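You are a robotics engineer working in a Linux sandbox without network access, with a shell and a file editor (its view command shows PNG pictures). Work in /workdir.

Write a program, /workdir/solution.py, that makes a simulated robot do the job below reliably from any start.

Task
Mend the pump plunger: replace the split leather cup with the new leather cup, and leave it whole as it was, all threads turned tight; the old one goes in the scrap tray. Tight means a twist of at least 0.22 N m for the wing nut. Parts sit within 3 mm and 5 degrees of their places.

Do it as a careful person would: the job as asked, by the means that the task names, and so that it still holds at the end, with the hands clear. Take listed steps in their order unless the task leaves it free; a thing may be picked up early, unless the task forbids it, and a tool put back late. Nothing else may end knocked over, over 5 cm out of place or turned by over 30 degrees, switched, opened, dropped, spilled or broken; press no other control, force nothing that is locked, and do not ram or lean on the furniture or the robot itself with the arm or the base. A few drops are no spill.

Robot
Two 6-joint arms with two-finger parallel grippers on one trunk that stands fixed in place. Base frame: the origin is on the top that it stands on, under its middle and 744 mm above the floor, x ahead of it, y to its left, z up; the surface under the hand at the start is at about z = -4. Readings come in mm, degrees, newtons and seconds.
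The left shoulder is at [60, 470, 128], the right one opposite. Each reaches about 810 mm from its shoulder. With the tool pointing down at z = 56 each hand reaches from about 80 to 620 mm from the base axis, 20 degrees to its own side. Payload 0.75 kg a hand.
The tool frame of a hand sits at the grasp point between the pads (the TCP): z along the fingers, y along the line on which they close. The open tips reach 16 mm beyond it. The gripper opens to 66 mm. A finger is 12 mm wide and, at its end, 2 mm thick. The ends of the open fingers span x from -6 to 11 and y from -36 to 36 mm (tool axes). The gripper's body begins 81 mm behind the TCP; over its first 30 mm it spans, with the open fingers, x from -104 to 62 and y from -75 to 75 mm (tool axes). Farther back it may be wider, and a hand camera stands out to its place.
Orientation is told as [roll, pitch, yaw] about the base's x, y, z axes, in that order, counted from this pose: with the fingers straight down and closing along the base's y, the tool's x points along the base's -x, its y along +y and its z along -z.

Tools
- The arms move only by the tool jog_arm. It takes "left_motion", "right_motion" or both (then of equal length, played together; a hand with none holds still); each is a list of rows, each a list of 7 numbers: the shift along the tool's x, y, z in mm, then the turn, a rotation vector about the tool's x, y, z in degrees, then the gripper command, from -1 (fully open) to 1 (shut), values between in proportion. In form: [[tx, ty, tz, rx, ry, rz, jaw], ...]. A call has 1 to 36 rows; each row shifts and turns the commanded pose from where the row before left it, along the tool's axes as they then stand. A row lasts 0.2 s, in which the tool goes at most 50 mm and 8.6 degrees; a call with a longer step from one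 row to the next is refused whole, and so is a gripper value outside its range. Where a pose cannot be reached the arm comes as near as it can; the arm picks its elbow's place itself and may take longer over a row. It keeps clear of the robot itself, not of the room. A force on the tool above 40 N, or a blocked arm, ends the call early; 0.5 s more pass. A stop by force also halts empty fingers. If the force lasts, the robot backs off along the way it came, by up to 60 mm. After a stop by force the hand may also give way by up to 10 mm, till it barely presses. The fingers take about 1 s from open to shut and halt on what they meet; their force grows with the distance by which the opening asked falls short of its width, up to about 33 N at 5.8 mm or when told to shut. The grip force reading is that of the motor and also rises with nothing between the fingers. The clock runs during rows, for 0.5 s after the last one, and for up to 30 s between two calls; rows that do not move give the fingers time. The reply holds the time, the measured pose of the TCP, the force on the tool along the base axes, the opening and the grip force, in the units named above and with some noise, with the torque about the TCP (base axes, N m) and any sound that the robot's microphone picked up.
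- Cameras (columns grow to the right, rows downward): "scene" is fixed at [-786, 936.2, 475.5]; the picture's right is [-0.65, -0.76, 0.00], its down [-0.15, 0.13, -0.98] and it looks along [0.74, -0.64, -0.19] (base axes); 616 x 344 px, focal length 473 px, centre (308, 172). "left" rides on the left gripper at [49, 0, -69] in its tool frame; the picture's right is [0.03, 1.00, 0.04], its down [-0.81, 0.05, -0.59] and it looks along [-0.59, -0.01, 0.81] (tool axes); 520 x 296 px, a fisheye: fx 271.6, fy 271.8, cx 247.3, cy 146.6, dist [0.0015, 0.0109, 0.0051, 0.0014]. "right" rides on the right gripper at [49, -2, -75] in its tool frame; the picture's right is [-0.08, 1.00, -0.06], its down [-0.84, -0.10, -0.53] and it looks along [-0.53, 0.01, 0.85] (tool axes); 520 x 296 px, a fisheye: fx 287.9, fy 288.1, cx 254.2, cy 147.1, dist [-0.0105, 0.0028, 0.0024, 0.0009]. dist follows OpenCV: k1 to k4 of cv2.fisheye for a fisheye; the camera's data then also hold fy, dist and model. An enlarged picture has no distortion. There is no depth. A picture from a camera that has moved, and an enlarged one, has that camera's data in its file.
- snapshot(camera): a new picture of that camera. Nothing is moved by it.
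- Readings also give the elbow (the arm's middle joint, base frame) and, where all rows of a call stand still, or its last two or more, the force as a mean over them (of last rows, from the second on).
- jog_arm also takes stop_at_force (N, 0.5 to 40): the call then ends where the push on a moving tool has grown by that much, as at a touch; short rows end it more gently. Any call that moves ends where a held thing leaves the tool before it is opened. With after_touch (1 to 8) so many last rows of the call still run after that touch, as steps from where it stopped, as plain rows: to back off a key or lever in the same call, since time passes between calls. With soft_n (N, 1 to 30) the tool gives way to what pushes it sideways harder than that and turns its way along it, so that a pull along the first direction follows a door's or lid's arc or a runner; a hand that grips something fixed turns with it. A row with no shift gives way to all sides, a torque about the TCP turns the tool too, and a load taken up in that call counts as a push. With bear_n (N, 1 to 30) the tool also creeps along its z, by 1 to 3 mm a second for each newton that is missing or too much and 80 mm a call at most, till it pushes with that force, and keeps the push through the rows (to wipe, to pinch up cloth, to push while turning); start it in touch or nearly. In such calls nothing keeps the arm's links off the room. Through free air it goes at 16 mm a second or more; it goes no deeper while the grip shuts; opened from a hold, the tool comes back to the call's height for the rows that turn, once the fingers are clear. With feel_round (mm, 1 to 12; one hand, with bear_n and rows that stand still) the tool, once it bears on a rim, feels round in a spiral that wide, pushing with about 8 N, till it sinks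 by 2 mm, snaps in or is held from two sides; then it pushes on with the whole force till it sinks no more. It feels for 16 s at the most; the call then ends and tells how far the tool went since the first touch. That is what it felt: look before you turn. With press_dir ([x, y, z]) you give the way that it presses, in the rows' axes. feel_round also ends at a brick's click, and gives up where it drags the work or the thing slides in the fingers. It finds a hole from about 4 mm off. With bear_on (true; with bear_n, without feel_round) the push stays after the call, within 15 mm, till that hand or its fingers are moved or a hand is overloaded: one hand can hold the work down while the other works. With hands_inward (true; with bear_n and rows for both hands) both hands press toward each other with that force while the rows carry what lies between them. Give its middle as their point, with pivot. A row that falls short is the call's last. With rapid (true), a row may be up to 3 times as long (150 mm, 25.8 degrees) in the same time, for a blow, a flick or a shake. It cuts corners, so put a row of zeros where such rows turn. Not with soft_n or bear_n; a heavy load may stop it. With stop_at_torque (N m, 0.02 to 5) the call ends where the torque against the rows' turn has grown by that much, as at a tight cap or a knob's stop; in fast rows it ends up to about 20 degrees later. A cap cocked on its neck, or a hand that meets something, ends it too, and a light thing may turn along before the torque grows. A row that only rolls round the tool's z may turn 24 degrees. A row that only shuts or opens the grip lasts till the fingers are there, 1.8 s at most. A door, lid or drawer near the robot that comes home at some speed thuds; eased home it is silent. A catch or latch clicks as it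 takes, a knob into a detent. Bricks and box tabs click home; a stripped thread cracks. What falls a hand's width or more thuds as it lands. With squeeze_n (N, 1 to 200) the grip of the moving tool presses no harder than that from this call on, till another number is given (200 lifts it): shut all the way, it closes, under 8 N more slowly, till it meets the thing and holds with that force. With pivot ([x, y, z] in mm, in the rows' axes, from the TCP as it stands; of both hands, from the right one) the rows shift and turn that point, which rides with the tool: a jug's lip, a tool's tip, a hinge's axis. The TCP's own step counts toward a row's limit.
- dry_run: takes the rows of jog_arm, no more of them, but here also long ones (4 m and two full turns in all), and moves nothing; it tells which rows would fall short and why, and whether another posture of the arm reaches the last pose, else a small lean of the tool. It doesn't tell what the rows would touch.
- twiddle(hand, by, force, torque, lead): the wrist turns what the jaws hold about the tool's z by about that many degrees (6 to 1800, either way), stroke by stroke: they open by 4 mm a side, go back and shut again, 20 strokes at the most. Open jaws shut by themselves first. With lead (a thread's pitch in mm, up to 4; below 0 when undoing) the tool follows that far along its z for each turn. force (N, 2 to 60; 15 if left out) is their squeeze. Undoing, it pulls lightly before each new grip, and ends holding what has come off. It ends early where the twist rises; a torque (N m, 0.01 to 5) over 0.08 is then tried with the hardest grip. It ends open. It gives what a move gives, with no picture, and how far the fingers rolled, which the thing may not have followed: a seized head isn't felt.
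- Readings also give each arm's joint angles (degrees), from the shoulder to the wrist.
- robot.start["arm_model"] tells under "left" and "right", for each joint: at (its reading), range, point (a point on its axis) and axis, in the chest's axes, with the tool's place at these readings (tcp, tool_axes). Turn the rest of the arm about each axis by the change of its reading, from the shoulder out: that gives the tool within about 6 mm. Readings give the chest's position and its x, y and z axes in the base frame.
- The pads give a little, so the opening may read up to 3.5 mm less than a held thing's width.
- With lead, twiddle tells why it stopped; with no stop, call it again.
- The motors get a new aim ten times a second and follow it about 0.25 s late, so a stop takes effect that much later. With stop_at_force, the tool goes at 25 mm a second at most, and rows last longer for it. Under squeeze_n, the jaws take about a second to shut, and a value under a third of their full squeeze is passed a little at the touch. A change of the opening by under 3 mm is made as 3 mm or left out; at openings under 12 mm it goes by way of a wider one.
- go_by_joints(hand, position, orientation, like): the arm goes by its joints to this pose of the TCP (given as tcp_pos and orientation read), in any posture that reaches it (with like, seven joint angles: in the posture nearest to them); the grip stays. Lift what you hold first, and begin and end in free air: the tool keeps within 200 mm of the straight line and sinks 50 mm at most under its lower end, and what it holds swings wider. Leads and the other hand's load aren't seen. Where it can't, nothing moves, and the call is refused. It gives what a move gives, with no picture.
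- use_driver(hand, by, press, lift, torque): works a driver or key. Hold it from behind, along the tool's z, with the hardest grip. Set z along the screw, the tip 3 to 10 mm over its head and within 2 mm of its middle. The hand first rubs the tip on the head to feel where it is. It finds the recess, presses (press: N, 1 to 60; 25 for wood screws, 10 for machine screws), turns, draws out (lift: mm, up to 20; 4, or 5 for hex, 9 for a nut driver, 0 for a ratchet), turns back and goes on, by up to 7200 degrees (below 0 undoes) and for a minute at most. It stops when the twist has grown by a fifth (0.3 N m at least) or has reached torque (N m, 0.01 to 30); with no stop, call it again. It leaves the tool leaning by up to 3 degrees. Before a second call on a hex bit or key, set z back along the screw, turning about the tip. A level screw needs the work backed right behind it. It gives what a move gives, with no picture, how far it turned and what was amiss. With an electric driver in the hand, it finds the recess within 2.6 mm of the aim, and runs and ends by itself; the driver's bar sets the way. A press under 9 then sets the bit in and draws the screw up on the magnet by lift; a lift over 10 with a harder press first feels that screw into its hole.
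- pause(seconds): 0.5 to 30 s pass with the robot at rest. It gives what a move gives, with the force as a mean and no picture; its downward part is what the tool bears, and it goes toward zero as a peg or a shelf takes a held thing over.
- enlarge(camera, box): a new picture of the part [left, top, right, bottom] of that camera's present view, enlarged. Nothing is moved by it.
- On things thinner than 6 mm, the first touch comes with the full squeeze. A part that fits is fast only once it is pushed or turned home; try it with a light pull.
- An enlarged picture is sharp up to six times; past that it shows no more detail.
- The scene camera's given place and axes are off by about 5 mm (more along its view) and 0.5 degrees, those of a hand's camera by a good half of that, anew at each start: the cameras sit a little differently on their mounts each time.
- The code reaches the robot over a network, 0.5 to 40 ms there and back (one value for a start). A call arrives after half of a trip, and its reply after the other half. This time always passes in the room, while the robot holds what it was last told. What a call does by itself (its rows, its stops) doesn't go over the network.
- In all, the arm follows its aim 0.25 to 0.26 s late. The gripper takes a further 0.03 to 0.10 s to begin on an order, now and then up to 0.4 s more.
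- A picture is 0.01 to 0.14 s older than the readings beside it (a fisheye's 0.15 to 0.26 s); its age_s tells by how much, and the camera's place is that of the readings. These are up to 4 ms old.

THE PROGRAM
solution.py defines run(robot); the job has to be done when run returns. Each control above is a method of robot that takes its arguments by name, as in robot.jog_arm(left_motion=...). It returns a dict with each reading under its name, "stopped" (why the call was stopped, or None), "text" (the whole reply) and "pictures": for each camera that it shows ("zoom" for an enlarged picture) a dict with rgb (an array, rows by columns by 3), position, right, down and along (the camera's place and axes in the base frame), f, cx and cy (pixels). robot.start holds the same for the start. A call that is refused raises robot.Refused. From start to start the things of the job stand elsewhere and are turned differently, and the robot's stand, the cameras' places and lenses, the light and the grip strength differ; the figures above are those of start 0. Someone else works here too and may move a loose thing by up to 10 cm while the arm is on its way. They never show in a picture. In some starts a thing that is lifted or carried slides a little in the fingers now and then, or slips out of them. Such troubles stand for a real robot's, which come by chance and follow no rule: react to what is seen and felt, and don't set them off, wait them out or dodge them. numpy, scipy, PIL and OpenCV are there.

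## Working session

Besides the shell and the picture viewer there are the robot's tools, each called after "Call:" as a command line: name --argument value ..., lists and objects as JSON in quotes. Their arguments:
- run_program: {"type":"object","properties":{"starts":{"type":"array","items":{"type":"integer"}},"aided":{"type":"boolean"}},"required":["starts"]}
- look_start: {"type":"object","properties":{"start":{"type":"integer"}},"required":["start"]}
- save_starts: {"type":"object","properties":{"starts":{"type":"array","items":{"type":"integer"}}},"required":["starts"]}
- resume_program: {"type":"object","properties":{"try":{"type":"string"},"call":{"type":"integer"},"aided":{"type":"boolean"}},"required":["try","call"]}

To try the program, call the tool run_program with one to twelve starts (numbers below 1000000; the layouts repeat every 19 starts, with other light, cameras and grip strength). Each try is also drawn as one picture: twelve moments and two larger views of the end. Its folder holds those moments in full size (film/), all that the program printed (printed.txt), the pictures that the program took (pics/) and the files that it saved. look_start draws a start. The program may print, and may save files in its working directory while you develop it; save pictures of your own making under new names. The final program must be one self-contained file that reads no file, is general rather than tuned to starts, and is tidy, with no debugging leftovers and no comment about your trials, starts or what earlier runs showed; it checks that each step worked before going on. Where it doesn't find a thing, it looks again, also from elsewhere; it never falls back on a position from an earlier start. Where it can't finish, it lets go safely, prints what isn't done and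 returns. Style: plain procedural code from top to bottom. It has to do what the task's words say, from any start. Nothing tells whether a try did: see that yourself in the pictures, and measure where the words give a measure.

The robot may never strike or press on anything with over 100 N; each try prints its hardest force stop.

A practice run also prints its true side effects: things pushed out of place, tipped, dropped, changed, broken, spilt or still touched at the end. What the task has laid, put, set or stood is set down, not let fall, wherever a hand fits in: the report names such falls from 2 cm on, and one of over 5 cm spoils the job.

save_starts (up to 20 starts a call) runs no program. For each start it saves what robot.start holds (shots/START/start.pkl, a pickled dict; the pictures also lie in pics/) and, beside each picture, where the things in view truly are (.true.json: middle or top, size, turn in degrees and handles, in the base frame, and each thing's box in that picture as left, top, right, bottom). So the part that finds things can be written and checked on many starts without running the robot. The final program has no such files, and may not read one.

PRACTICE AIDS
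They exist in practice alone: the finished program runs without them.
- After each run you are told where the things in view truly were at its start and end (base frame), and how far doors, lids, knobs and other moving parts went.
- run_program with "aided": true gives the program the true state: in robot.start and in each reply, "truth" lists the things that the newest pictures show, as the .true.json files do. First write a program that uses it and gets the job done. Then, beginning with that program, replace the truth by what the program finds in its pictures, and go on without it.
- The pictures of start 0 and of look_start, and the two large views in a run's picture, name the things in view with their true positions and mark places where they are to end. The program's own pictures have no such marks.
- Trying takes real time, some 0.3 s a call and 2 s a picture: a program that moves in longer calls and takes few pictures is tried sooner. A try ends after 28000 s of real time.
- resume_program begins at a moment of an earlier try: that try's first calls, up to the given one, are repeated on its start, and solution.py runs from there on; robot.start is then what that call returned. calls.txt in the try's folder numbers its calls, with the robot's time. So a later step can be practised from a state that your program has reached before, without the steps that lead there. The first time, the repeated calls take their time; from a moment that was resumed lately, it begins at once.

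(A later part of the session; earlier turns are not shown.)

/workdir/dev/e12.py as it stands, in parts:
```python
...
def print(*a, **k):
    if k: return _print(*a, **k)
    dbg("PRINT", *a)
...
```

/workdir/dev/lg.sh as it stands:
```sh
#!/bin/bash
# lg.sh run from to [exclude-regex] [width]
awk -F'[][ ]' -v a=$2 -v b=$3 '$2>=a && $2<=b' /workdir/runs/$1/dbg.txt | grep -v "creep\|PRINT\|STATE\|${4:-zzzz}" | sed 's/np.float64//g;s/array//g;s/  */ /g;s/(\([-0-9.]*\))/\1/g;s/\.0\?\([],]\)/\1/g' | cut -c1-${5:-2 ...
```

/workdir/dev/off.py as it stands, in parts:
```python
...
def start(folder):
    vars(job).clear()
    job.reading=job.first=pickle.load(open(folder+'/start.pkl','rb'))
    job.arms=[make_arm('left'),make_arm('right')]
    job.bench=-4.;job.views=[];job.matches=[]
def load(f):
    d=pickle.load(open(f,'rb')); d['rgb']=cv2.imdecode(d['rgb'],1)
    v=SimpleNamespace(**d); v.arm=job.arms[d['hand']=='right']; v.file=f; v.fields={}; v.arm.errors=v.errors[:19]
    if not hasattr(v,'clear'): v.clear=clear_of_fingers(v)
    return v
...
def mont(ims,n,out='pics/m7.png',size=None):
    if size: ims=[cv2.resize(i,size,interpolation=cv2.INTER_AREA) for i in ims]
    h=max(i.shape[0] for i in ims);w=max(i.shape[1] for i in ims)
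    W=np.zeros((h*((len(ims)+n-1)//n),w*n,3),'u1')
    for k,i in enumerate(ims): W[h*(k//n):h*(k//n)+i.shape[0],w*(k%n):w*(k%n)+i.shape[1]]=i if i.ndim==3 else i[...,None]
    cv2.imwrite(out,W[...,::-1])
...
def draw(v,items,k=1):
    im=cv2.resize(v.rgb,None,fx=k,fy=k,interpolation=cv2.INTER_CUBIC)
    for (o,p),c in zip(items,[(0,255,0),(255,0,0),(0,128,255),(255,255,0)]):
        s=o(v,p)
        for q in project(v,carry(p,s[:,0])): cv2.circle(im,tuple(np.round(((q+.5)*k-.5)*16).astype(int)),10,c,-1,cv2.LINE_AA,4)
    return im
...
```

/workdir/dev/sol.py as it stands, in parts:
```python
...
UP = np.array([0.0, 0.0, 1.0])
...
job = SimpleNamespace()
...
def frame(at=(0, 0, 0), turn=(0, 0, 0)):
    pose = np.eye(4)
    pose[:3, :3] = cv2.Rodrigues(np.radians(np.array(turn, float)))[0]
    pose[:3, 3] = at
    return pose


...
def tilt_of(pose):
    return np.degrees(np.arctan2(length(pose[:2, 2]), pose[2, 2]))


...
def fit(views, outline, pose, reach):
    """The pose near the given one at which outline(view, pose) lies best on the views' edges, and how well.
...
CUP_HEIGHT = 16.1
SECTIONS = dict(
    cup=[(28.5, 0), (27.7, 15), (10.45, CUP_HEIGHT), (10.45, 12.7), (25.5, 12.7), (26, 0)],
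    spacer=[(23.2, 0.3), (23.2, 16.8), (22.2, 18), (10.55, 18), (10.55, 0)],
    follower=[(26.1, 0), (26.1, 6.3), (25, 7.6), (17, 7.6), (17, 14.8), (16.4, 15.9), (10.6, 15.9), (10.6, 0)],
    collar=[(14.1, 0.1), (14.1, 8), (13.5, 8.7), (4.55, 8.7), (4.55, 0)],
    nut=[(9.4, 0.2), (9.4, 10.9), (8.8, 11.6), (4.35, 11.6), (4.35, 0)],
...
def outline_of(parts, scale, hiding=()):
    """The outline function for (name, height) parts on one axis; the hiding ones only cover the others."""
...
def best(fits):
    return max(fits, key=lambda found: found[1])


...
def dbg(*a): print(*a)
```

Call:
run_program --starts '[165,172,173,174,175,176,177,178,179,180,181,182]' --aided true

```text
start 165: the program ran to its end; ended at 2435 s after 1670 calls; force stops 0; side effects: none; picture: runs/054_start165/film.png
truly, at the start (base frame, mm): leather cup middle [120.0, 89.0, 85.0], turned -93.0 degrees; brass spacer middle [120.0, 89.0, 101.0], turned -93.0 degrees; leather cup middle [18.0, 181.0, 4.0], turned -17.0 degrees; brass follower middle [120.0, 89.0, 121.0], turned -93.0 degrees; steel collar middle [120.0, 89.0, 132.0], turned -93.0 degrees; wing nut middle [120.0, 89.0, 147.0], turned -93.0 degrees; split leather cup middle [120.0, 89.0, 106.0], turned -93.0 degrees; scrap top [164.0, -215.0, 0.0], turned -104.0 degrees; plunger leaflet middle [320.0, 88.0, 121.0], turned -82.0 degrees; shed mug middle [540.0, -540.0, 48.0], turned 11.0 degrees; scrap tray middle [164.0, -215.0, 8.0], turned -104.0 degrees
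truly, at the end (base frame, mm): leather cup middle [120.0, 89.0, 86.0], turned -93.0 degrees; brass spacer middle [120.0, 89.0, 101.0], turned -93.0 degrees; leather cup middle [18.0, 181.0, 4.0], turned -17.0 degrees; brass follower middle [120.0, 89.0, 121.0], turned -93.0 degrees; steel collar middle [120.0, 89.0, 133.0], turned -93.0 degrees; wing nut middle [50.0, -127.0, 8.0], turned 127.0 degrees; split leather cup middle [120.0, 89.0, 106.0], turned -93.0 degrees; scrap top [73.0, -170.0, 0.0], turned 138.0 degrees; shed mug middle [540.0, -540.0, 48.0], turned 11.0 degrees; plunger leaflet middle [320.0, 88.0, 121.0], turned -82.0 degrees; scrap tray middle [73.0, -170.0, 8.0], turned 138.0 degrees
Giving up: the wing nut does not get to the bench. Not done: put the split cup in the scrap tray; build up the plunger with the new cup; turn the wing nut tight.

start 172: the program ran to its end; ended at 3261 s after 2536 calls; force stops 0; side effects: pl split was dropped, not set down; picture: runs/054_start172/film.png
truly, at the start (base frame, mm): leather cup middle [229.0, 146.0, 7.0], turned -176.0 degrees; leather cup middle [222.0, -11.0, 114.0], turned -86.0 degrees; brass follower middle [222.0, -11.0, 129.0], turned -86.0 degrees; steel collar middle [222.0, -11.0, 141.0], turned -86.0 degrees; wing nut middle [222.0, -11.0, 158.0], turned -70.0 degrees; split leather cup middle [222.0, -11.0, 92.0], turned -86.0 degrees; scrap top [128.0, -164.0, 3.0], turned -95.0 degrees; plunger leaflet middle [463.0, 5.0, 132.0], turned -80.0 degrees; scrap tray middle [128.0, -164.0, 11.0], turned -95.0 degrees
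truly, at the end (base frame, mm): leather cup middle [222.0, -12.0, 92.0], turned -121.0 degrees; leather cup middle [222.0, -11.0, 114.0], turned -87.0 degrees; brass follower middle [222.0, -11.0, 129.0], turned -85.0 degrees; steel collar middle [222.0, -11.0, 141.0], turned -85.0 degrees; wing nut middle [222.0, -11.0, 157.0], turned -122.0 degrees; split leather cup middle [131.0, -164.0, 11.0], turned 80.0 degrees; scrap top [128.0, -164.0, 3.0], turned -95.0 degrees; scrap tray middle [128.0, -164.0, 11.0], turned -95.0 degrees

start 173: the program ran to its end; ended at 1737 s after 1375 calls; force stops 0; side effects: pl split was dropped, not set down; picture: runs/054_start173/film.png
truly, at the start (base frame, mm): leather cup middle [273.0, 59.0, 88.0], turned -90.0 degrees; brass spacer middle [273.0, 59.0, 105.0], turned -90.0 degrees; leather cup middle [244.0, 164.0, -1.0], turned 86.0 degrees; brass follower middle [273.0, 59.0, 127.0], turned -90.0 degrees; steel collar middle [273.0, 59.0, 139.0], turned -90.0 degrees; wing nut middle [273.0, 59.0, 156.0], turned -90.0 degrees; split leather cup middle [273.0, 59.0, 110.0], turned -90.0 degrees; scrap top [338.0, -215.0, -5.0], turned -83.0 degrees; plunger leaflet middle [531.0, 182.0, 116.0], turned -73.0 degrees; scrap tray middle [338.0, -215.0, 3.0], turned -83.0 degrees
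truly, at the end (base frame, mm): leather cup middle [273.0, 59.0, 88.0], turned -90.0 degrees; brass spacer middle [273.0, 59.0, 105.0], turned -90.0 degrees; leather cup middle [273.0, 60.0, 110.0], turned -67.0 degrees; brass follower middle [273.0, 59.0, 126.0], turned -92.0 degrees; steel collar middle [273.0, 60.0, 139.0], turned -93.0 degrees; wing nut middle [273.0, 59.0, 155.0], turned 177.0 degrees; split leather cup middle [335.0, -206.0, 3.0], turned 115.0 degrees; scrap top [338.0, -215.0, -5.0], turned -83.0 degrees; scrap tray middle [338.0, -215.0, 3.0], turned -83.0 degrees; plunger leaflet middle [531.0, 182.0, 116.0], turned -73.0 degrees

start 174: the program ran to its end; ended at 2932 s after 1830 calls; force stops 0; side effects: pl split was dropped, not set down; picture: runs/054_start174/film.png
truly, at the start (base frame, mm): leather cup middle [155.0, -121.0, 94.0], turned 97.0 degrees; leather cup middle [293.0, -157.0, 1.0], turned -160.0 degrees; brass follower middle [155.0, -121.0, 135.0], turned 97.0 degrees; steel collar middle [155.0, -121.0, 148.0], turned 97.0 degrees; wing nut middle [155.0, -121.0, 165.0], turned 97.0 degrees; split leather cup middle [155.0, -121.0, 118.0], turned 97.0 degrees; scrap top [257.0, 117.0, -4.0], turned 104.0 degrees
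truly, at the end (base frame, mm): leather cup middle [155.0, -121.0, 94.0], turned 97.0 degrees; brass spacer middle [155.0, -121.0, 113.0], turned 97.0 degrees; leather cup middle [293.0, -157.0, 1.0], turned -160.0 degrees; brass follower middle [287.0, 126.0, 5.0], turned -83.0 degrees; steel collar middle [38.0, -230.0, -3.0], turned 111.0 degrees; wing nut middle [124.0, -271.0, 4.0], turned -45.0 degrees; split leather cup middle [262.0, 68.0, 5.0], turned 171.0 degrees; scrap top [266.0, 102.0, -4.0], turned 85.0 degrees; scrap tray middle [266.0, 102.0, 6.0], turned 85.0 degrees
Giving up: the split cup does not get to the tray. Not done: put the split cup in the scrap tray; build up the plunger with the new cup; turn the wing nut tight.

start 175: the program ran to its end; ended at 1599 s after 1406 calls; force stops 0; side effects: pl split was dropped, not set down; picture: runs/054_start175/film.png
truly, at the start (base frame, mm): leather cup middle [263.0, 216.0, 7.0], turned 112.0 degrees; brass spacer middle [306.0, 42.0, 111.0], turned -95.0 degrees; leather cup middle [306.0, 42.0, 116.0], turned -95.0 degrees; brass follower middle [306.0, 42.0, 131.0], turned -95.0 degrees; steel collar middle [306.0, 42.0, 144.0], turned -95.0 degrees; wing nut middle [306.0, 42.0, 160.0], turned -95.0 degrees; split leather cup middle [306.0, 42.0, 94.0], turned -95.0 degrees; scrap top [253.0, -218.0, 3.0], turned -91.0 degrees; scrap tray middle [253.0, -218.0, 11.0], turned -91.0 degrees; plunger leaflet middle [574.0, 82.0, 129.0], turned -83.0 degrees
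truly, at the end (base frame, mm): leather cup middle [306.0, 42.0, 94.0], turned 97.0 degrees; brass spacer middle [306.0, 41.0, 111.0], turned -92.0 degrees; leather cup middle [306.0, 41.0, 116.0], turned -94.0 degrees; brass follower middle [306.0, 42.0, 131.0], turned -92.0 degrees; steel collar middle [306.0, 42.0, 144.0], turned -93.0 degrees; wing nut middle [306.0, 42.0, 160.0], turned 103.0 degrees; split leather cup middle [255.0, -220.0, 11.0], turned -76.0 degrees; scrap top [255.0, -221.0, 3.0], turned -91.0 degrees; scrap tray middle [255.0, -221.0, 11.0], turned -91.0 degrees

start 176: the program ran to its end; ended at 2981 s after 2285 calls; force stops 0; side effects: pl split was dropped, not set down; picture: runs/054_start176/film.png
truly, at the start (base frame, mm): leather cup middle [139.0, -55.0, 92.0], turned 84.0 degrees; leather cup middle [259.0, -151.0, 4.0], turned -12.0 degrees; brass follower middle [139.0, -55.0, 130.0], turned 84.0 degrees; steel collar middle [139.0, -55.0, 143.0], turned 84.0 degrees; wing nut middle [139.0, -55.0, 159.0], turned 84.0 degrees; split leather cup middle [139.0, -55.0, 114.0], turned 84.0 degrees; scrap top [291.0, 93.0, 0.0], turned 63.0 degrees; scrap tray middle [291.0, 93.0, 8.0], turned 63.0 degrees
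truly, at the end (base frame, mm): leather cup middle [139.0, -55.0, 92.0], turned 84.0 degrees; leather cup middle [139.0, -55.0, 114.0], turned 8.0 degrees; brass follower middle [139.0, -55.0, 130.0], turned 82.0 degrees; steel collar middle [138.0, -56.0, 143.0], turned 106.0 degrees; wing nut middle [139.0, -55.0, 159.0], turned -88.0 degrees; split leather cup middle [290.0, 103.0, 8.0], turned -28.0 degrees; scrap top [293.0, 102.0, 0.0], turned 64.0 degrees; scrap tray middle [293.0, 102.0, 8.0], turned 64.0 degrees

start 177: the program ran to its end; ended at 1551 s after 1219 calls; force stops 0; side effects: none; picture: runs/054_start177/film.png
truly, at the start (base frame, mm): leather cup middle [167.0, -2.0, 88.0], turned 85.0 degrees; brass spacer middle [167.0, -2.0, 105.0], turned 85.0 degrees; leather cup middle [215.0, -165.0, 3.0], turned 67.0 degrees; brass follower middle [167.0, -2.0, 125.0], turned 85.0 degrees; steel collar middle [167.0, -2.0, 137.0], turned 85.0 degrees; wing nut middle [167.0, -2.0, 156.0], turned 176.0 degrees; split leather cup middle [167.0, -2.0, 110.0], turned 85.0 degrees; scrap top [160.0, 170.0, -1.0], turned 62.0 degrees; scrap tray middle [160.0, 170.0, 8.0], turned 62.0 degrees
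truly, at the end (base frame, mm): leather cup middle [167.0, -2.0, 88.0], turned 85.0 degrees; brass spacer middle [167.0, -2.0, 105.0], turned 85.0 degrees; leather cup middle [167.0, -2.0, 110.0], turned 84.0 degrees; brass follower middle [167.0, -2.0, 125.0], turned 100.0 degrees; steel collar middle [167.0, -2.0, 137.0], turned 84.0 degrees; wing nut middle [167.0, -2.0, 153.0], turned -174.0 degrees; split leather cup middle [158.0, 171.0, 7.0], turned -78.0 degrees; scrap top [160.0, 170.0, -1.0], turned 62.0 degrees; scrap tray middle [160.0, 170.0, 8.0], turned 62.0 degrees

start 178: the program ran to its end; ended at 1368 s after 1098 calls; force stops 0; side effects: pl split was dropped, not set down; picture: runs/054_start178/film.png
truly, at the start (base frame, mm): leather cup middle [295.0, 11.0, 92.0], turned -88.0 degrees; brass spacer middle [295.0, 11.0, 108.0], turned -88.0 degrees; leather cup middle [356.0, 128.0, 5.0], turned -139.0 degrees; brass follower middle [295.0, 11.0, 129.0], turned -88.0 degrees; steel collar middle [295.0, 11.0, 141.0], turned -88.0 degrees; wing nut middle [295.0, 11.0, 159.0], turned -53.0 degrees; split leather cup middle [295.0, 11.0, 113.0], turned -88.0 degrees; scrap top [250.0, -158.0, 2.0], turned -89.0 degrees; scrap tray middle [250.0, -158.0, 11.0], turned -89.0 degrees; plunger leaflet middle [575.0, 47.0, 123.0], turned -84.0 degrees
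truly, at the end (base frame, mm): leather cup middle [295.0, 11.0, 92.0], turned -88.0 degrees; leather cup middle [295.0, 12.0, 113.0], turned 128.0 degrees; brass follower middle [294.0, 11.0, 129.0], turned -89.0 degrees; steel collar middle [295.0, 11.0, 141.0], turned -89.0 degrees; wing nut middle [295.0, 11.0, 156.0], turned -16.0 degrees; split leather cup middle [249.0, -159.0, 10.0], turned 87.0 degrees; scrap top [251.0, -158.0, 2.0], turned -89.0 degrees; scrap tray middle [251.0, -158.0, 11.0], turned -89.0 degrees

start 179: the program ran to its end; ended at 1911 s after 1642 calls; force stops 0; side effects: none; picture: runs/054_start179/film.png
truly, at the start (base frame, mm): leather cup middle [286.0, 231.0, 2.0], turned -9.0 degrees; leather cup middle [276.0, 25.0, 105.0], turned -88.0 degrees; brass follower middle [276.0, 25.0, 120.0], turned -88.0 degrees; steel collar middle [276.0, 25.0, 132.0], turned -88.0 degrees; wing nut middle [276.0, 25.0, 147.0], turned 128.0 degrees; split leather cup middle [276.0, 25.0, 84.0], turned -88.0 degrees; scrap top [253.0, -235.0, -1.0], turned -106.0 degrees; scrap tray middle [253.0, -235.0, 9.0], turned -106.0 degrees; plunger leaflet middle [556.0, 55.0, 127.0], turned -80.0 degrees
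truly, at the end (base frame, mm): leather cup middle [276.0, 26.0, 84.0], turned -30.0 degrees; leather cup middle [276.0, 26.0, 105.0], turned 47.0 degrees; brass follower middle [276.0, 26.0, 120.0], turned -89.0 degrees; steel collar middle [276.0, 25.0, 131.0], turned -73.0 degrees; wing nut middle [276.0, 25.0, 146.0], turned -40.0 degrees; split leather cup middle [256.0, -237.0, 7.0], turned -4.0 degrees; scrap top [253.0, -235.0, -1.0], turned -106.0 degrees; scrap tray middle [253.0, -235.0, 9.0], turned -106.0 degrees

start 180: the program ran to its end; ended at 3718 s after 2666 calls; force stops 0; side effects: none; picture: runs/054_start180/film.png
truly, at the start (base frame, mm): leather cup middle [218.0, 75.0, 86.0], turned -89.0 degrees; leather cup middle [244.0, 192.0, -2.0], turned 93.0 degrees; brass follower middle [218.0, 75.0, 124.0], turned -89.0 degrees; steel collar middle [218.0, 75.0, 137.0], turned -89.0 degrees; wing nut middle [218.0, 75.0, 153.0], turned -11.0 degrees; split leather cup middle [218.0, 75.0, 108.0], turned -89.0 degrees; scrap top [158.0, -166.0, -6.0], turned -54.0 degrees; plunger leaflet middle [509.0, 213.0, 129.0], turned -98.0 degrees
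truly, at the end (base frame, mm):

start 181: the program ran to its end; ended at 1598 s after 1382 calls; force stops 0; side effects: pl split was dropped, not set down; picture: runs/054_start181/film.png
truly, at the start (base frame, mm): leather cup middle [270.0, 193.0, 0.0], turned 141.0 degrees; leather cup middle [180.0, 42.0, 103.0], turned -83.0 degrees; brass follower middle [180.0, 42.0, 118.0], turned -83.0 degrees; steel collar middle [180.0, 42.0, 130.0], turned -83.0 degrees; wing nut middle [180.0, 42.0, 146.0], turned 46.0 degrees; split leather cup middle [180.0, 42.0, 83.0], turned -83.0 degrees; scrap top [96.0, -214.0, -4.0], turned -118.0 degrees; plunger leaflet middle [443.0, 103.0, 122.0], turned -86.0 degrees; scrap tray middle [96.0, -214.0, 5.0], turned -118.0 degrees
truly, at the end (base frame, mm):

start 182: the program ran to its end; ended at 1963 s after 1618 calls; force stops 0; side effects: pl split was dropped, not set down; picture: runs/054_start182/film.png
truly, at the start (base frame, mm): leather cup middle [183.0, 56.0, 3.0], turned 49.0 degrees; leather cup middle [265.0, 163.0, 120.0], turned -84.0 degrees; brass follower middle [265.0, 163.0, 137.0], turned -84.0 degrees; steel collar middle [265.0, 163.0, 150.0], turned -84.0 degrees; wing nut middle [265.0, 163.0, 169.0], turned -77.0 degrees; split leather cup middle [265.0, 163.0, 97.0], turned -84.0 degrees; scrap top [313.0, -134.0, -2.0], turned -60.0 degrees; plunger leaflet middle [554.0, 250.0, 134.0], turned -99.0 degrees
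truly, at the end (base frame, mm): leather cup middle [265.0, 163.0, 97.0], turned -23.0 degrees; brass spacer middle [266.0, 162.0, 115.0], turned -60.0 degrees; leather cup middle [265.0, 163.0, 120.0], turned -84.0 degrees; brass follower middle [265.0, 162.0, 137.0], turned -86.0 degrees; steel collar middle [264.0, 163.0, 150.0], turned -85.0 degrees; wing nut middle [265.0, 163.0, 167.0], turned 114.0 degrees; split leather cup middle [316.0, -141.0, 7.0], turned 61.0 degrees; scrap top [316.0, -140.0, -2.0], turned -58.0 degrees; plunger leaflet middle [554.0, 250.0, 134.0], turned -99.0 degrees; scrap tray middle [316.0, -140.0, 7.0], turned -58.0 degrees
```

```bash
cd /workdir && for s in 165 172 173 174 175 176 177 178 179 180 181 182; do echo "== $s"; grep "INJECT\|MISHAP" runs/054_start$s/dbg.txt | grep -v "injected" | sed 's/MISHAP //;s/ *\[ *[-0-9. ]*\]$//' | cut -c1-105 | head -16; done
```

```text
== 165
[227 338] INJECT wing nut -40
== 172
[251 348] INJECT wing nut -40
[628 757] INJECT split cup -40
[733 911] split cup tray the split cup is not where it was
[842 1075] split cup tray the split cup is not where it was
[949 1232] split cup tray the split cup is not where it was
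[1061 1395] split cup tray the split cup is not where it was
[1223 1622] split cup tray the split cup does not sit in the fingers as it should
[1345 1797] split cup tray the split cup does not sit in the fingers as it should
[1464 1970] split cup tray the split cup does not sit in the fingers as it should
[1586 2140] split cup tray the split cup does not sit in the fingers as it should
[1710 2310] split cup tray the split cup does not sit in the fingers as it should
== 173
[295 393] INJECT collar 40
[541 686] INJECT split cup 32
[911 1138] collar rod the fingers do not get down to the collar
[1122 1385] wing nut rod the wing nut is not where it was
== 174
[309 406] INJECT follower 32
[492 659] INJECT split cup 15
[606 857] split cup tray the split cup is not where it was
[728 1062] split cup tray the split cup is not where it was
[842 1256] split cup tray the split cup is not where it was
[964 1465] split cup tray the split cup is not where it was
[1090 1672] split cup tray the fingers do not get down to the split cup
[1213 1882] split cup tray the fingers do not get down to the split cup
[1332 2088] split cup tray the fingers do not get down to the split cup
[1455 2292] split cup tray the split cup is not where it was
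[1578 2497] split cup tray the fingers do not get down to the split cup
[1701 2711] split cup tray the split cup is not where it was
[1823 2917] split cup tray the fingers do not get down to the split cup
== 175
[592 708] INJECT split cup 0
== 176
[302 402] INJECT collar -40
[546 692] INJECT split cup 32
[999 1259] collar rod the fingers do not get down to the collar
[1112 1414] collar rod the fingers do not get down to the collar
[1222 1570] collar rod the fingers do not get down to the collar
[1330 1720] collar rod the fingers do not get down to the collar
[1438 1868] collar rod the fingers do not get down to the collar
[1547 2021] collar rod the fingers do not get down to the collar
[1656 2175] collar rod the fingers do not get down to the collar
[1767 2331] collar rod the fingers do not get down to the collar
[1877 2476] collar rod the fingers do not get down to the collar
== 177
[477 590] INJECT split cup -40
[633 841] split cup tray the split cup is not where it was
== 178
[440 560] INJECT split cup 32
[567 745] split cup tray the split cup does not sit in the fingers as it should
== 179
[693 832] INJECT split cup 15
[1064 1286] spacer rod the spacer does not sit on its seat
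== 180
[214 316] wing nut bench stopped in row 3 (left hand): the held thing left the tool; the commanded pose i
[795 1070] INJECT split cup -12
[924 1266] split cup tray the fingers do not get down to the split cup
[1051 1464] split cup tray the fingers do not get down to the split cup
[1177 1657] split cup tray the fingers do not get down to the split cup
[1303 1847] split cup tray the fingers do not get down to the split cup
[1433 2038] split cup tray the fingers do not get down to the split cup
[1558 2233] split cup tray the fingers do not get down to the split cup
[1684 2427] split cup tray the fingers do not get down to the split cup
[1807 2622] split cup tray the fingers do not get down to the split cup
[1931 2805] split cup tray the fingers do not get down to the split cup
[2058 2994] split cup tray the fingers do not get down to the split cup
== 181
[557 662] INJECT split cup -24
== 182
[231 330] INJECT wing nut 40
[806 1020] INJECT split cup -12
[1080 1365] spacer rod the spacer is not where it was
```

```bash
cd /workdir && dev/lg.sh 054_start175 590 790 "ODD" 170; echo; dev/lg.sh 054_start179 690 900 ODD 170;  echo; dev/lg.sh 054_start181 555 760 ODD 170
```

```text
[592 708] INJECT split cup 0 [ 276.17 -192.49 -2.53]
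[593 710] MISHAP split cup tray injected
[637 768] changed [(279, -178, 0.3), (339, 8, 0.12), (-88, -344, 0.07), (363, 160, 0.07), (51, -360, 0.05), (171, 44, 0.05)]
[677 809] look_for split cup [(([ 273, -173, 21]), 27, 0.63), (([ 273, -173, 21]), 27, 0.63), (([344, 20, 5]), 88, 0.24), (([ -87, -359, 32]), 73, 0.43)]
[691 856] tray [ 258. -216. -2.53] [ 257.24 -215.6 -2.53] 89 0.79
[691 856] pick_up split cup right [ 272.92 -169.66 13.75] [-1.53] 89.21233613062655 0
[698 866] tilted [ 0.82 -1.31 -0. ] 0.78 0.78
[698 866] seen [ 272.55 -169.85 12.29] 0.78
[710 878] tilted [ 3.5 1.29 -0. ] 0.61 0.67
[710 878] hold split cup [-3.29 0.61 16.87] 0.67 was [-3.63 0. 17.22] tilt 26 gap 52.9 55.9
[712 880] tilted [-0.36 -0.79 0. ] 0.69 0.7
[712 880] hold split cup [-3.46 0.6 17.18] 0.69 was [-3.29 0.61 16.87] tilt 26 gap 52.9 55.9
[712 880] lower split cup right [186. -60. -2.53] 195 [-26. 0]
[720 893] tilted [-0.69 -0.52 -0. ] 0.81 0.8
[720 893] hold split cup [-3.49 0.24 17.37] 0.81 was [-3.46 0.6 17.18] tilt 0 gap 52.9 55.9
[733 904] laid [186.22 -58.97 -3.07] [ 0.44 0.31 -0.1 ] 0.77
[733 904] scrap ways [('right', 0), ('right', 15), ('right', 24), ('right', 32), ('right', 40), ('right', -12), ('right', -24), ('right', -40)]
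[733 904] pick_up split cup right [186.22 -58.97 -3.07] [35.94] 75 0
[742 925] seen [186.49 -59.14 -4.05] 0.79
[753 936] tilted [-0.2 0.16 0. ] 0.68 0.69
[753 936] hold split cup [ 0.79 -0.42 19.4 ] 0.68 was [ 1.02 0. 19.08] tilt 0 gap 53.8 55.9
[755 938] tilted [-0.14 -0.06 -0. ] 0.77 0.77
[755 938] hold split cup [ 0.83 -0.46 19.37] 0.77 was [ 0.79 -0.42 19.4 ] tilt 1 gap 53.8 55.9
[755 938] lower split cup right [ 257.24 -215.6 1.47] 30 [-0. 0]
[761 948] tilted [ 0.17 0.02 -0. ] 0.67 0.67
[761 948] hold split cup [ 0.81 -0.44 19.69] 0.67 was [ 0.83 -0.46 19.37] tilt 0 gap 53.8 55.9
[776 961] laid [ 258.66 -218.45 0.42] [ 1.75 -3.19 2.49] 0.78

[693 832] INJECT split cup 15 [ 300.68 -199.16 -5.16]
[694 833] MISHAP split cup tray injected
[741 896] changed [(444, -34, 0.3), (28, -364, 0.11), (286, -14, 0.09), (-78, -357, 0.08), (178, 280, 0.08), (88, -364, 0.07)]
[783 940] look_for split cup [(([443, -33, 1]), 179, 0.61), (([443, -34, 1]), 178, 0.63), (([ 41, -365, -2]), 119, 0.41), (([294, -16, 8]), 161, 0.18)]
[798 990] tray [ 249. -234. -5.16] [ 248.21 -237.28 -5.16] 73 0.82
[798 990] scrap ways [('right', 0), ('right', 15), ('right', 24), ('right', 32), ('right', 40), ('right', -12), ('right', -24), ('right', -40)]
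[798 990] pick_up split cup right [442.65 -33.8 -5.92] [24.14] 0 24
[805 1015] seen [443.24 -33.12 -7.47] 0.48
[815 1026] tilted [ 0.8 -0.84 0. ] 0.45 0.49
[815 1026] hold split cup [ 5.56 -0.13 20.7 ] 0.45 was [ 5.85 0. 20.3 ] tilt 0 gap 49.8 52.3
[817 1028] tilted [ 0.15 -0.36 0. ] 0.48 0.49
[817 1028] hold split cup [ 4.37 -0.41 22.49] 0.48 was [ 5.56 -0.13 20.7 ] tilt 0 gap 49.8 52.3
[817 1028] lower split cup right [158. -88. -5.16] 0 [24. 0]
[824 1041] tilted [-0.01 -4.69 0. ] 0.47 0.5
[824 1041] hold split cup [ 5.4 -0.03 19.57] 0.47 was [ 4.37 -0.41 22.49] tilt 0 gap 49.8 52.3
[839 1054] laid [158.84 -86.37 -6.24] [ 0.22 -0.15 0.56] 0.49
[839 1054] pick_up split cup right [158.84 -86.37 -6.24] [30.72] 75 0
[847 1066] seen [158.39 -86.5 -6.37] 0.51
[858 1077] tilted [ -0.43 -10.23 0. ] 0.45 0.52
[858 1077] hold split cup [ 0.84 -0.62 22.54] 0.52 was [ 3.15 0. 19.62] tilt 10 gap 50.6 52.3
[860 1079] tilted [0.48 2.64 0. ] 0.52 0.55
[860 1079] hold split cup [ 0.88 -0.5 22.19] 0.52 was [ 0.84 -0.62 22.54] tilt 10 gap 50.6 52.3
[860 1079] lower split cup right [ 248.21 -237.28 -1.16] 135 [-10. 0]
[868 1092] tilted [-1.25 0.47 0. ] 0.52 0.54
[868 1092] hold split cup [ 1.2 -0.47 22.32] 0.52 was [ 0.88 -0.5 22.19] tilt 0 gap 50.6 52.3
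[882 1104] laid [ 249.6 -238.02 -1.17] [ 0.18 -0.13 1.91] 0.46

[557 662] INJECT split cup -24 [ 127.21 -239.83 -7.28]
[558 664] MISHAP split cup tray injected
[607 728] changed [(238, 222, 0.24), (189, 30, 0.1), (70, 165, 0.06), (560, -100, 0.05), (45, -356, 0.05), (196, 288, 0.05)]
[656 780] look_for split cup [(([ 153, -207, -6]), 86, 0.31), (([251, 212, 8]), 158, 0.57), (([188, 28, 29]), 67, 0.22), (([ 51, 165, 27]), 89, 0.21)]
[673 829] tray [ 102. -213. -7.28] [ 101.06 -212.94 -7.28] 62 0.78
[675 835] pick_up split cup left [253.36 209.98 1.14] [12.34] 317.8494803749842 0
[681 844] tilted [0.36 1.38 0. ] 0.53 0.54
[681 844] seen [253.8 210.14 -0.23] 0.53
[694 856] tilted [ 2.88 -2.92 0. ] 0.46 0.5
[694 856] hold split cup [-2.71 0.06 18.58] 0.46 was [-1.14 0. 17.28] tilt 22 gap 51.2 52.9
[696 858] tilted [ 1.63 -3.45 0. ] 0.52 0.55
[696 858] hold split cup [-1.75 0.42 17.48] 0.52 was [-2.71 0.06 18.58] tilt 22 gap 50.8 52.9
[696 858] lower split cup left [-10. 262. -7.28] 315 [-22. 0]
[702 870] tilted [-0.39 -3.28 -0. ] 0.5 0.54
[702 870] hold split cup [-2.03 0.77 18.02] 0.5 was [-1.75 0.42 17.48] tilt 0 gap 50.8 52.9
[716 881] laid [-11.41 261.14 -8.31] [-0.72 -1.02 0.14] 0.56
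[716 881] scrap ways [('left', 32), ('left', 40), ('left', -40), ('right', 0), ('right', 15), ('right', 24), ('right', 32), ('right', 40), ('right', -12), ('right', -24),
[716 881] pick_up split cup left [-11.41 261.14 -8.31] [25.69] 270 0
[725 908] seen [-11.7 261.2 -8.43] 0.52
[736 919] tilted [-0.98 -8.1 0. ] 0.48 0.55
[736 919] hold split cup [-1.8 0.06 21.59] 0.55 was [ 0.56 0. 19.5 ] tilt 8 gap 51.5 52.9
[738 921] tilted [-1.55 -0.77 0. ] 0.57 0.58
[738 921] hold split cup [-2.43 -0. 21.94] 0.57 was [-1.8 0.06 21.59] tilt 9 gap 51.5 52.9
[738 921] lower split cup left [298. -74. -7.28] 75 [-9. 0]
[747 938] tilted [-1.19 -1.11 -0. ] 0.57 0.59
[747 938] hold split cup [-1.79 0.18 21.84] 0.57 was [-2.43 -0. 21.94] tilt 0 gap 51.5 52.9
```

```bash
cd /workdir && dev/lg.sh 054_start172 630 1350 "ODD\|changed\|scrap ways\|tilted\|tray \[" 150; echo; dev/lg.sh 054_start174 495 1340 "ODD\|changed\|scrap ways\|tilted" 150; cat dev/off.py | head -40
```

```text
[709 856] look_for split cup [(([ 98, -161, 22]), 154, 0.49), (([ 98, -161, 22]), 155, 0.49), (([222, -26, 37]), 67, 0.21), (([ 240, -354, 41]), 91, 0
[728 903] pick_up split cup right [ 94.48 -160.64 15.37] [14.82] 173.9276483878857 15
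[733 911] seen [ 94.53 -159.59 14.98] 0.4
[733 911] MISHAP split cup tray the split cup is not where it was
[817 1015] look_for split cup [(([ 98, -161, 23]), 27, 0.47), (([ 98, -161, 23]), 27, 0.46), (([224, -16, 9]), 73, 0.2), (([ 241, -339, 6]), 80, 0.28)
[836 1066] pick_up split cup right [ 94.5 -160.63 15.95] [10.01] -4.368615070228841 0
[842 1075] seen [ 94.25 -159.91 14.75] 0.37
[842 1075] MISHAP split cup tray the split cup is not where it was
[923 1174] look_for split cup [(([ 98, -161, 23]), 25, 0.5), (([ 98, -161, 22]), 26, 0.49), (([239, -49, 38]), 179, 0.16), (([ 237, -349, 16]), 76, 0.
[942 1220] pick_up split cup right [ 94.47 -160.74 15.51] [15.48] 174.4649609221894 40
[949 1232] seen [ 95.01 -159.89 15.05] 0.37
[949 1232] MISHAP split cup tray the split cup is not where it was
[1034 1337] look_for split cup [(([ 98, -161, 23]), 26, 0.52), (([ 98, -161, 23]), 26, 0.51), (([223, -14, 5]), 72, 0.2), (([ 238, -340, 12]), 74, 0.3
[1053 1383] pick_up split cup right [ 94.49 -160.67 15.63] [13.48] -5.209212836558039 -24
[1061 1395] seen [ 94.46 -160.07 15.2 ] 0.36
[1061 1395] MISHAP split cup tray the split cup is not where it was
[1141 1493] look_for split cup [(([ 98, -161, 23]), 26, 0.51), (([ 98, -161, 22]), 27, 0.5), (([222, -19, 17]), 110, 0.18), (([ 238, -344, 13]), 76, 0
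[1159 1542] pick_up split cup right [ 94.35 -160.53 15.6 ] [6.61] -5.102451366456438 24
[1165 1552] seen [ 93.88 -159.51 14.54] 0.46
[1177 1564] hold split cup [ 8.3 0.79 15.69] 0.61 was [ 8.13 0. 16.09] tilt 26 gap 52.1 54.4
[1179 1566] hold split cup [ 8.43 1.11 15.6 ] 0.57 was [ 8.3 0.79 15.69] tilt 26 gap 52.1 54.4
[1179 1566] lower split cup right [ 340. -214. 0.5] 105 [50. 0]
[1187 1583] hold split cup [ 8.44 1.11 15.61] 0.71 was [ 8.43 1.11 15.6 ] tilt 0 gap 52.1 54.4
[1202 1595] laid [ 341.88 -210.74 -0.41] [ 0.95 1.43 -1.13] 0.53
[1202 1595] pick_up split cup right [ 341.88 -210.74 -0.41] [24.53] 60 0
[1212 1611] seen [ 341.37 -211.41 0.16] 0.45
[1223 1622] hold split cup [-0.48 -0.35 21.22] 0.38 was [ 0.48 0. 19.69] tilt 0 gap 52.3 54.4
[1223 1622] MISHAP split cup tray the split cup does not sit in the fingers as it should
[1306 1724] look_for split cup [(([ 341, -212, 9]), 1, 0.56), (([ 342, -212, 8]), 1, 0.56), (([222, -18, 17]), 111, 0.2), (([ 239, -338, 11]), 81, 0.2
[1326 1773] pick_up split cup right [ 341.57 -212.05 0.33] [26.99] 90 0
[1333 1785] seen [ 341.61 -210.84 -1.05] 0.46
[1345 1797] hold split cup [ 2.81 0.08 19.12] 0.39 was [ 2.95 0. 18.75] tilt 0 gap 52.6 54.4
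[1345 1797] MISHAP split cup tray the split cup does not sit in the fingers as it should

[577 760] look_for split cup [(([248, 88, -12]), 1, 0.51), (([248, 89, -8]), 4, 0.48), (([126, -93, 7]), 82, 0.13), (([13, -5, 28]), 57, 0.32)]
[597 811] tray [258. 123. -8.95] [250.88 120.34 -8.95] 104 0.71
[599 846] pick_up split cup left [248.43 88.13 -20.45] [-1.79] 315 0
[606 857] seen [249.75 86.88 -22.16] 0.38
[606 857] MISHAP split cup tray the split cup is not where it was
[698 966] look_for split cup [(([249, 89, -11]), 2, 0.52), (([250, 88, -7]), 22, 0.5), (([126, -91, 3]), 61, 0.13), (([18, -4, 35]), 126, 0.35)]
[719 1018] tray [246. 120. -8.95] [250.69 120.66 -8.95] 104 0.71
[721 1052] pick_up split cup left [248.84 88.83 -19.38] [-1.01] 255 0
[728 1062] seen [248.16 88.59 -20.6 ] 0.4
[728 1062] MISHAP split cup tray the split cup is not where it was
[812 1164] look_for split cup [(([248, 88, -11]), 4, 0.5), (([248, 89, -9]), 4, 0.47), (([126, -89, -5]), 79, 0.14), (([-105, -79, -5]), 130, 0.31)]
[833 1215] tray [258. 123. -8.95] [250.29 121.81 -8.95] 104 0.71
[835 1246] pick_up split cup left [247.3 88.31 -18.76] [-3.64] 285 0
[842 1256] seen [248.63 88.97 -19.65] 0.39
[842 1256] MISHAP split cup tray the split cup is not where it was
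[933 1367] look_for split cup [(([249, 89, -10]), 1, 0.52), (([250, 86, -7]), 24, 0.5), (([143, -92, -1]), 41, 0.12), (([ 43, -366, -7]), 120, 0.44)]
[954 1420] tray [246. 120. -8.95] [250.13 120.54 -8.95] 104 0.73
[956 1453] pick_up split cup left [248.79 88.97 -18.5 ] [-0.97] 75 0
[964 1465] seen [248.28 90.32 -22.41] 0.37
[964 1465] MISHAP split cup tray the split cup is not where it was
[1052 1570] look_for split cup [(([248, 89, -10]), 3, 0.5), (([249, 86, -8]), 21, 0.49), (([122, -96, -5]), 40, 0.13), (([289, 166, -5]), 104, 0.29)]
[1073 1619] tray [258. 123. -8.95] [250.58 120.96 -8.95] 104 0.71
[1075 1655] pick_up split cup left [247.83 88.44 -18.11] [0.67] 255 24
[1082 1666] seen [248.75 89.47 -16.72] 0.52
[1090 1672] MISHAP split cup tray the fingers do not get down to the split cup
[1181 1784] look_for split cup [(([249, 89, -10]), 2, 0.51), (([251, 87, -8]), 19, 0.5), (([ 134, -114, 34]), 37, 0.12), (([ 46, -361, 3]), 121, 0.46)
[1202 1837] tray [246. 120. -8.95] [250.54 120.41 -8.95] 104 0.72
[1204 1871] pick_up split cup left [248.57 89.4 -18.37] [-4.07] 345 0
[1211 1881] seen [247.88 88.32 -16.27] 0.42
[1213 1882] MISHAP split cup tray the fingers do not get down to the split cup
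[1300 1991] look_for split cup [(([249, 88, -13]), 2, 0.5), (([249, 88, 3]), 176, 0.48), (([124, -90, -5]), 77, 0.15), (([472, 426, 29]), 53, 0.33)]
[1320 2040] tray [258. 123. -8.95] [250.69 120.3 -8.95] 104 0.73
[1322 2074] pick_up split cup left [248.38 88.1 -20.57] [-4.61] 225 0
[1329 2085] seen [247.26 87.01 -22.72] 0.46
[1332 2088] MISHAP split cup tray the fingers do not get down to the split cup
# offline helpers: load saved views
import pickle,glob,sys,os,time
import numpy as np, cv2
from types import SimpleNamespace
np.set_printoptions(precision=2,suppress=True,linewidth=220)
import sol
from sol import *
def start(folder):
    vars(job).clear()
    job.reading=job.first=pickle.load(open(folder+'/start.pkl','rb'))
    job.arms=[make_arm('left'),make_arm('right')]
    job.bench=-4.;job.views=[];job.matches=[]
def load(f):
    d=pickle.load(open(f,'rb')); d['rgb']=cv2.imdecode(d['rgb'],1)
    v=SimpleNamespace(**d); v.arm=job.arms[d['hand']=='right']; v.file=f; v.fields={}; v.arm.errors=v.errors[:19]
    if not hasattr(v,'clear'): v.clear=clear_of_fingers(v)
    return v
def views(folder): return [load(f) for f in sorted(glob.glob(folder+'/v*.pkl'))]
def things(V):
    T={}
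    for v in V:
        for t in v.truth or []:
            n=t['name']
            if n=='leather cup' and t['centre'][2]<30: n='new'
            T.setdefault(n,t)
    return T
def mont(ims,n,out='pics/m7.png',size=None):
    if size: ims=[cv2.resize(i,size,interpolation=cv2.INTER_AREA) for i in ims]
    h=max(i.shape[0] for i in ims);w=max(i.shape[1] for i in ims)
    W=np.zeros((h*((len(ims)+n-1)//n),w*n,3),'u1')
    for k,i in enumerate(ims): W[h*(k//n):h*(k//n)+i.shape[0],w*(k%n):w*(k%n)+i.shape[1]]=i if i.ndim==3 else i[...,None]
    cv2.imwrite(out,W[...,::-1])
def label(im,s):
    im=np.ascontiguousarray(im); cv2.putText(im,str(s),(4,16),0,.5,(0,0,0),3); cv2.putText(im,str(s),(4,16),0,.5,(0,255,255),1); return im

def draw(v,items,k=1):
    im=cv2.resize(v.rgb,None,fx=k,fy=k,interpolation=cv2.INTER_CUBIC)
    for (o,p),c in zip(items,[(0,255,0),(255,0,0),(0,128,255),(255,255,0)]):
        s=o(v,p)
        for q in project(v,carry(p,s[:,0])): cv2.circle(im,tuple(np.round(((q+.5)*k-.5)*16).astype(int)),10,c,-1,cv2.LINE_AA,4)
```

```bash
cd /workdir && sed -n '40,50p' dev/off.py; cat > dev/t52.py <<'E'
from off import *
T=[]
def tr(v):
    return [t for t in v.truth if t['name'].startswith('split')]
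for run,n,sh in (('054_start172',733,'upturned cup'),('054_start172',1212,'upturned cup'),('054_start172',1223,'upturned cup'),('054_start174',606,'upturned cup'),('054_start174',1082,'upturned cup'),('054_start179',805,'upturned cup')):
    f='/workdir/runs/'+run; start(f); v=load(f+'/v%04d.pkl'%n); job.scale=v.scale
    print(run,n,[(t['centre'],t.get('size')) for t in tr(v)],v.rgb.shape,v.at)
    o=outline_of([(sh,0)],v.scale)
    p,s=best(fit([v],o,frame(v.at-8*UP,t),[8,8,8,14,14]) for t in [(0,0,0),(0,26,0),(0,-26,0)]); print(p[:3,3],tilt_of(p),s)
    g=np.uint8(255*(v.rgb/255.)**0.6); v.rgb=g
    T.append(cv2.resize(draw(v,[(o,p)]),(470,470),interpolation=cv2.INTER_AREA))
mont(T,3,'/workdir/pics/m7.png')
E
cd dev && python3 t52.py
```

```text
        for q in project(v,carry(p,s[:,0])): cv2.circle(im,tuple(np.round(((q+.5)*k-.5)*16).astype(int)),10,c,-1,cv2.LINE_AA,4)
    return im
def hi(f):
    start(f); E,job.bench,fs,T=pickle.load(open(f+'/calhi.pkl','rb')); job.views=[load(x) for x in fs]
    for a,e in zip(job.arms,E): a.errors=e
    for v in job.views: v.pose=place_view(v,v.arm.errors)
    return T
054_start172 733 [([100.0, -161.0, 21.0], [54.0, 54.0, 16.0])] (520, 520, 3) [  97.89 -161.     22.6 ]
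[  93.34 -159.35   13.73] 28.522762577099286 0.4154206597328044
054_start172 1212 [([344.0, -209.0, 7.0], [54.0, 54.0, 16.0])] (520, 520, 3) [ 341.88 -210.74    7.59]
[ 341.56 -211.21   -0.29] 1.2438560626799318 0.4635724009235453
054_start172 1223 [([344.0, -210.0, 7.0], [54.0, 54.0, 16.0])] (520, 520, 3) [ 341.32 -211.39    8.16]
[ 343.   -209.39   -3.88] 8.798292812914111 0.42240841328306894
054_start174 606 [([256.0, 85.0, 5.0], [60.0, 60.0, 17.0])] (520, 520, 3) [248.43  88.13 -12.45]
[252.21  85.91 -16.06] 7.776510279315417 0.3521386967269065
054_start174 1082 [([256.0, 85.0, 5.0], [60.0, 60.0, 17.0])] (520, 520, 3) [247.83  88.44 -10.11]
[247.24  83.55 -12.38] 4.3029248891741565 0.3029427387345112
054_start179 805 [([451.0, -18.0, 21.0], [52.0, 52.0, 15.0])] (520, 520, 3) [442.65 -33.8    2.08]
[442.78 -33.06  -6.88] 2.233048976259195 0.5069172942596
```

View /workdir/pics/m7.png

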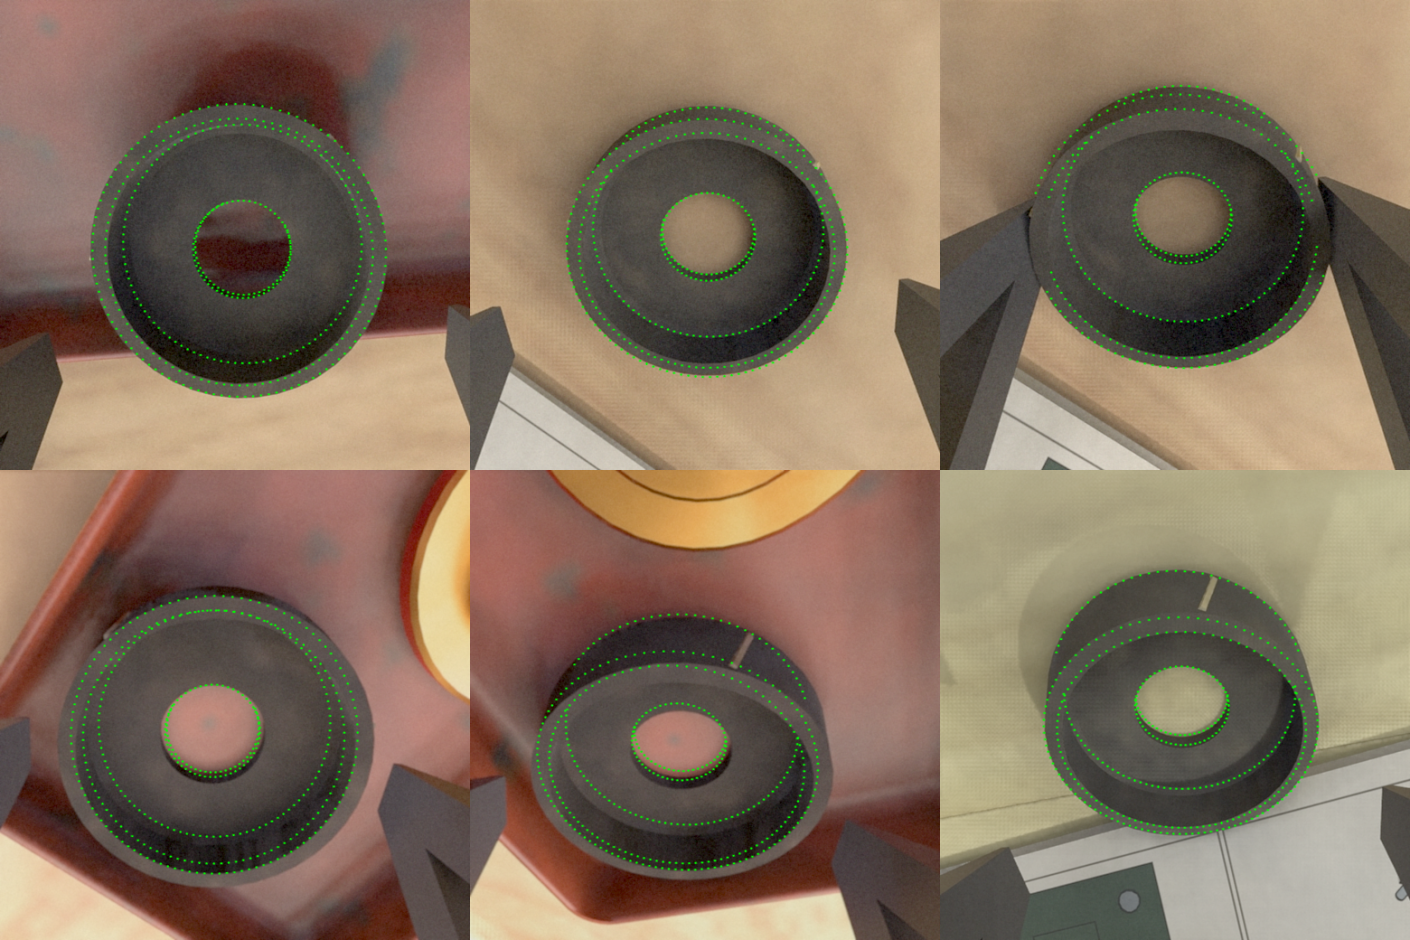

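```bash
cd /workdir && cat > dev/t53.py <<'E'
from off import *
import re
D=[]
for run in ('054_start172','054_start179','054_start181','054_start178','054_start177'):
    f='/workdir/runs/'+run
    L=open(f+'/dbg.txt').read().split('INJECT split')[1]
    ns=[int(m) for m in re.findall(r'\[(\d+) \d+\] hold split',L)]+[int(m) for m in re.findall(r'pick_up split[^\n]*\n(?:[^\n]*tilted[^\n]*\n)?\[(\d+) \d+\] seen',L)]
    start(f)
    for n in ns[::2][:5]:
        v=load(f+'/v%04d.pkl'%n); D.append([v,None,run,n])
def setsec(p): SECTIONS['upturned cup']=[(r,CUP_HEIGHT-h) for r,h in [(p[5],0),(27.7,15),(10.45,16.1),(10.45,p[4]),(p[2],p[3]),(p[0],p[1])]]
p=np.array([25.2,0,24.4,12.7,12.7,28.5]); setsec(p)
for d in D:
    v=d[0]; o=outline_of([('upturned cup',0)],v.scale)
    d[1],s=best(fit([v],o,frame(v.at-8*UP,t),[8,8,8,14,14]) for t in [(0,0,0),(0,22,0),(0,-22,0),(22,0,0),(-22,0,0)]); print(d[2],d[3],round(s,2),end='; ')
    d.append(s)
D=[d for d in D if d[4]>0.42]
def total(p,keep=False):
    setsec(p); S=[]
    for d in D:
        q,s=fit([d[0]],outline_of([('upturned cup',0)],d[0].scale),d[1],[1,1,2,2,2]); S.append(s)
        if keep: d[1]=q
    return np.mean(S)
b=total(p,True); print(len(D),b)
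for step in (0.4,0.2,0.1):
    for i in range(6):
        for sg in (1,-1):
            while True:
                q=p.copy(); q[i]+=sg*step; s=total(q)
                if s>b+0.002: p,b=q,total(q,True)
                else: break
    print(step,p,b,flush=True)
setsec(p); T=[]
for d in D[::max(1,len(D)//6)][:6]:
    v=d[0]; v.rgb=np.uint8(255*(v.rgb/255.)**0.6); T.append(cv2.resize(draw(v,[(outline_of([('upturned cup',0)],v.scale),d[1])]),(400,400),interpolation=cv2.INTER_AREA))
mont(T,3,'/workdir/pics/m7.png')
E
cd dev && timeout 560 python3 t53.py
```

```text
054_start172 1177 0.45; 054_start172 1187 0.78; 054_start172 1345 0.52; 054_start172 1586 0.52; 054_start172 1831 0.49; 054_start179 815 0.56; 054_start179 824 0.61; 054_start179 860 0.48; 054_start179 805 0.67; 054_start181 694 0.52; 054_start181 702 0.59; 054_start181 738 0.5; 054_start181 785 0.44; 054_start181 793 0.55; 054_start178 567 0.49; 054_start178 626 0.51; 054_start178 635 0.48; 054_start178 613 0.6; 054_start177 603 0.56; 054_start177 612 0.52; 054_start177 758 0.47; 054_start177 592 0.61; 054_start177 745 0.61; 23 0.5441492640091063
0.4 [25.2  0.  25.6 11.9 12.3 28.5] 0.5995528381885051
0.2 [25.  -0.2 25.6 11.9 12.3 28.3] 0.6123611864234514
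0.1 [24.9 -0.2 25.6 11.9 12.3 28.3] 0.6148117837708066
```

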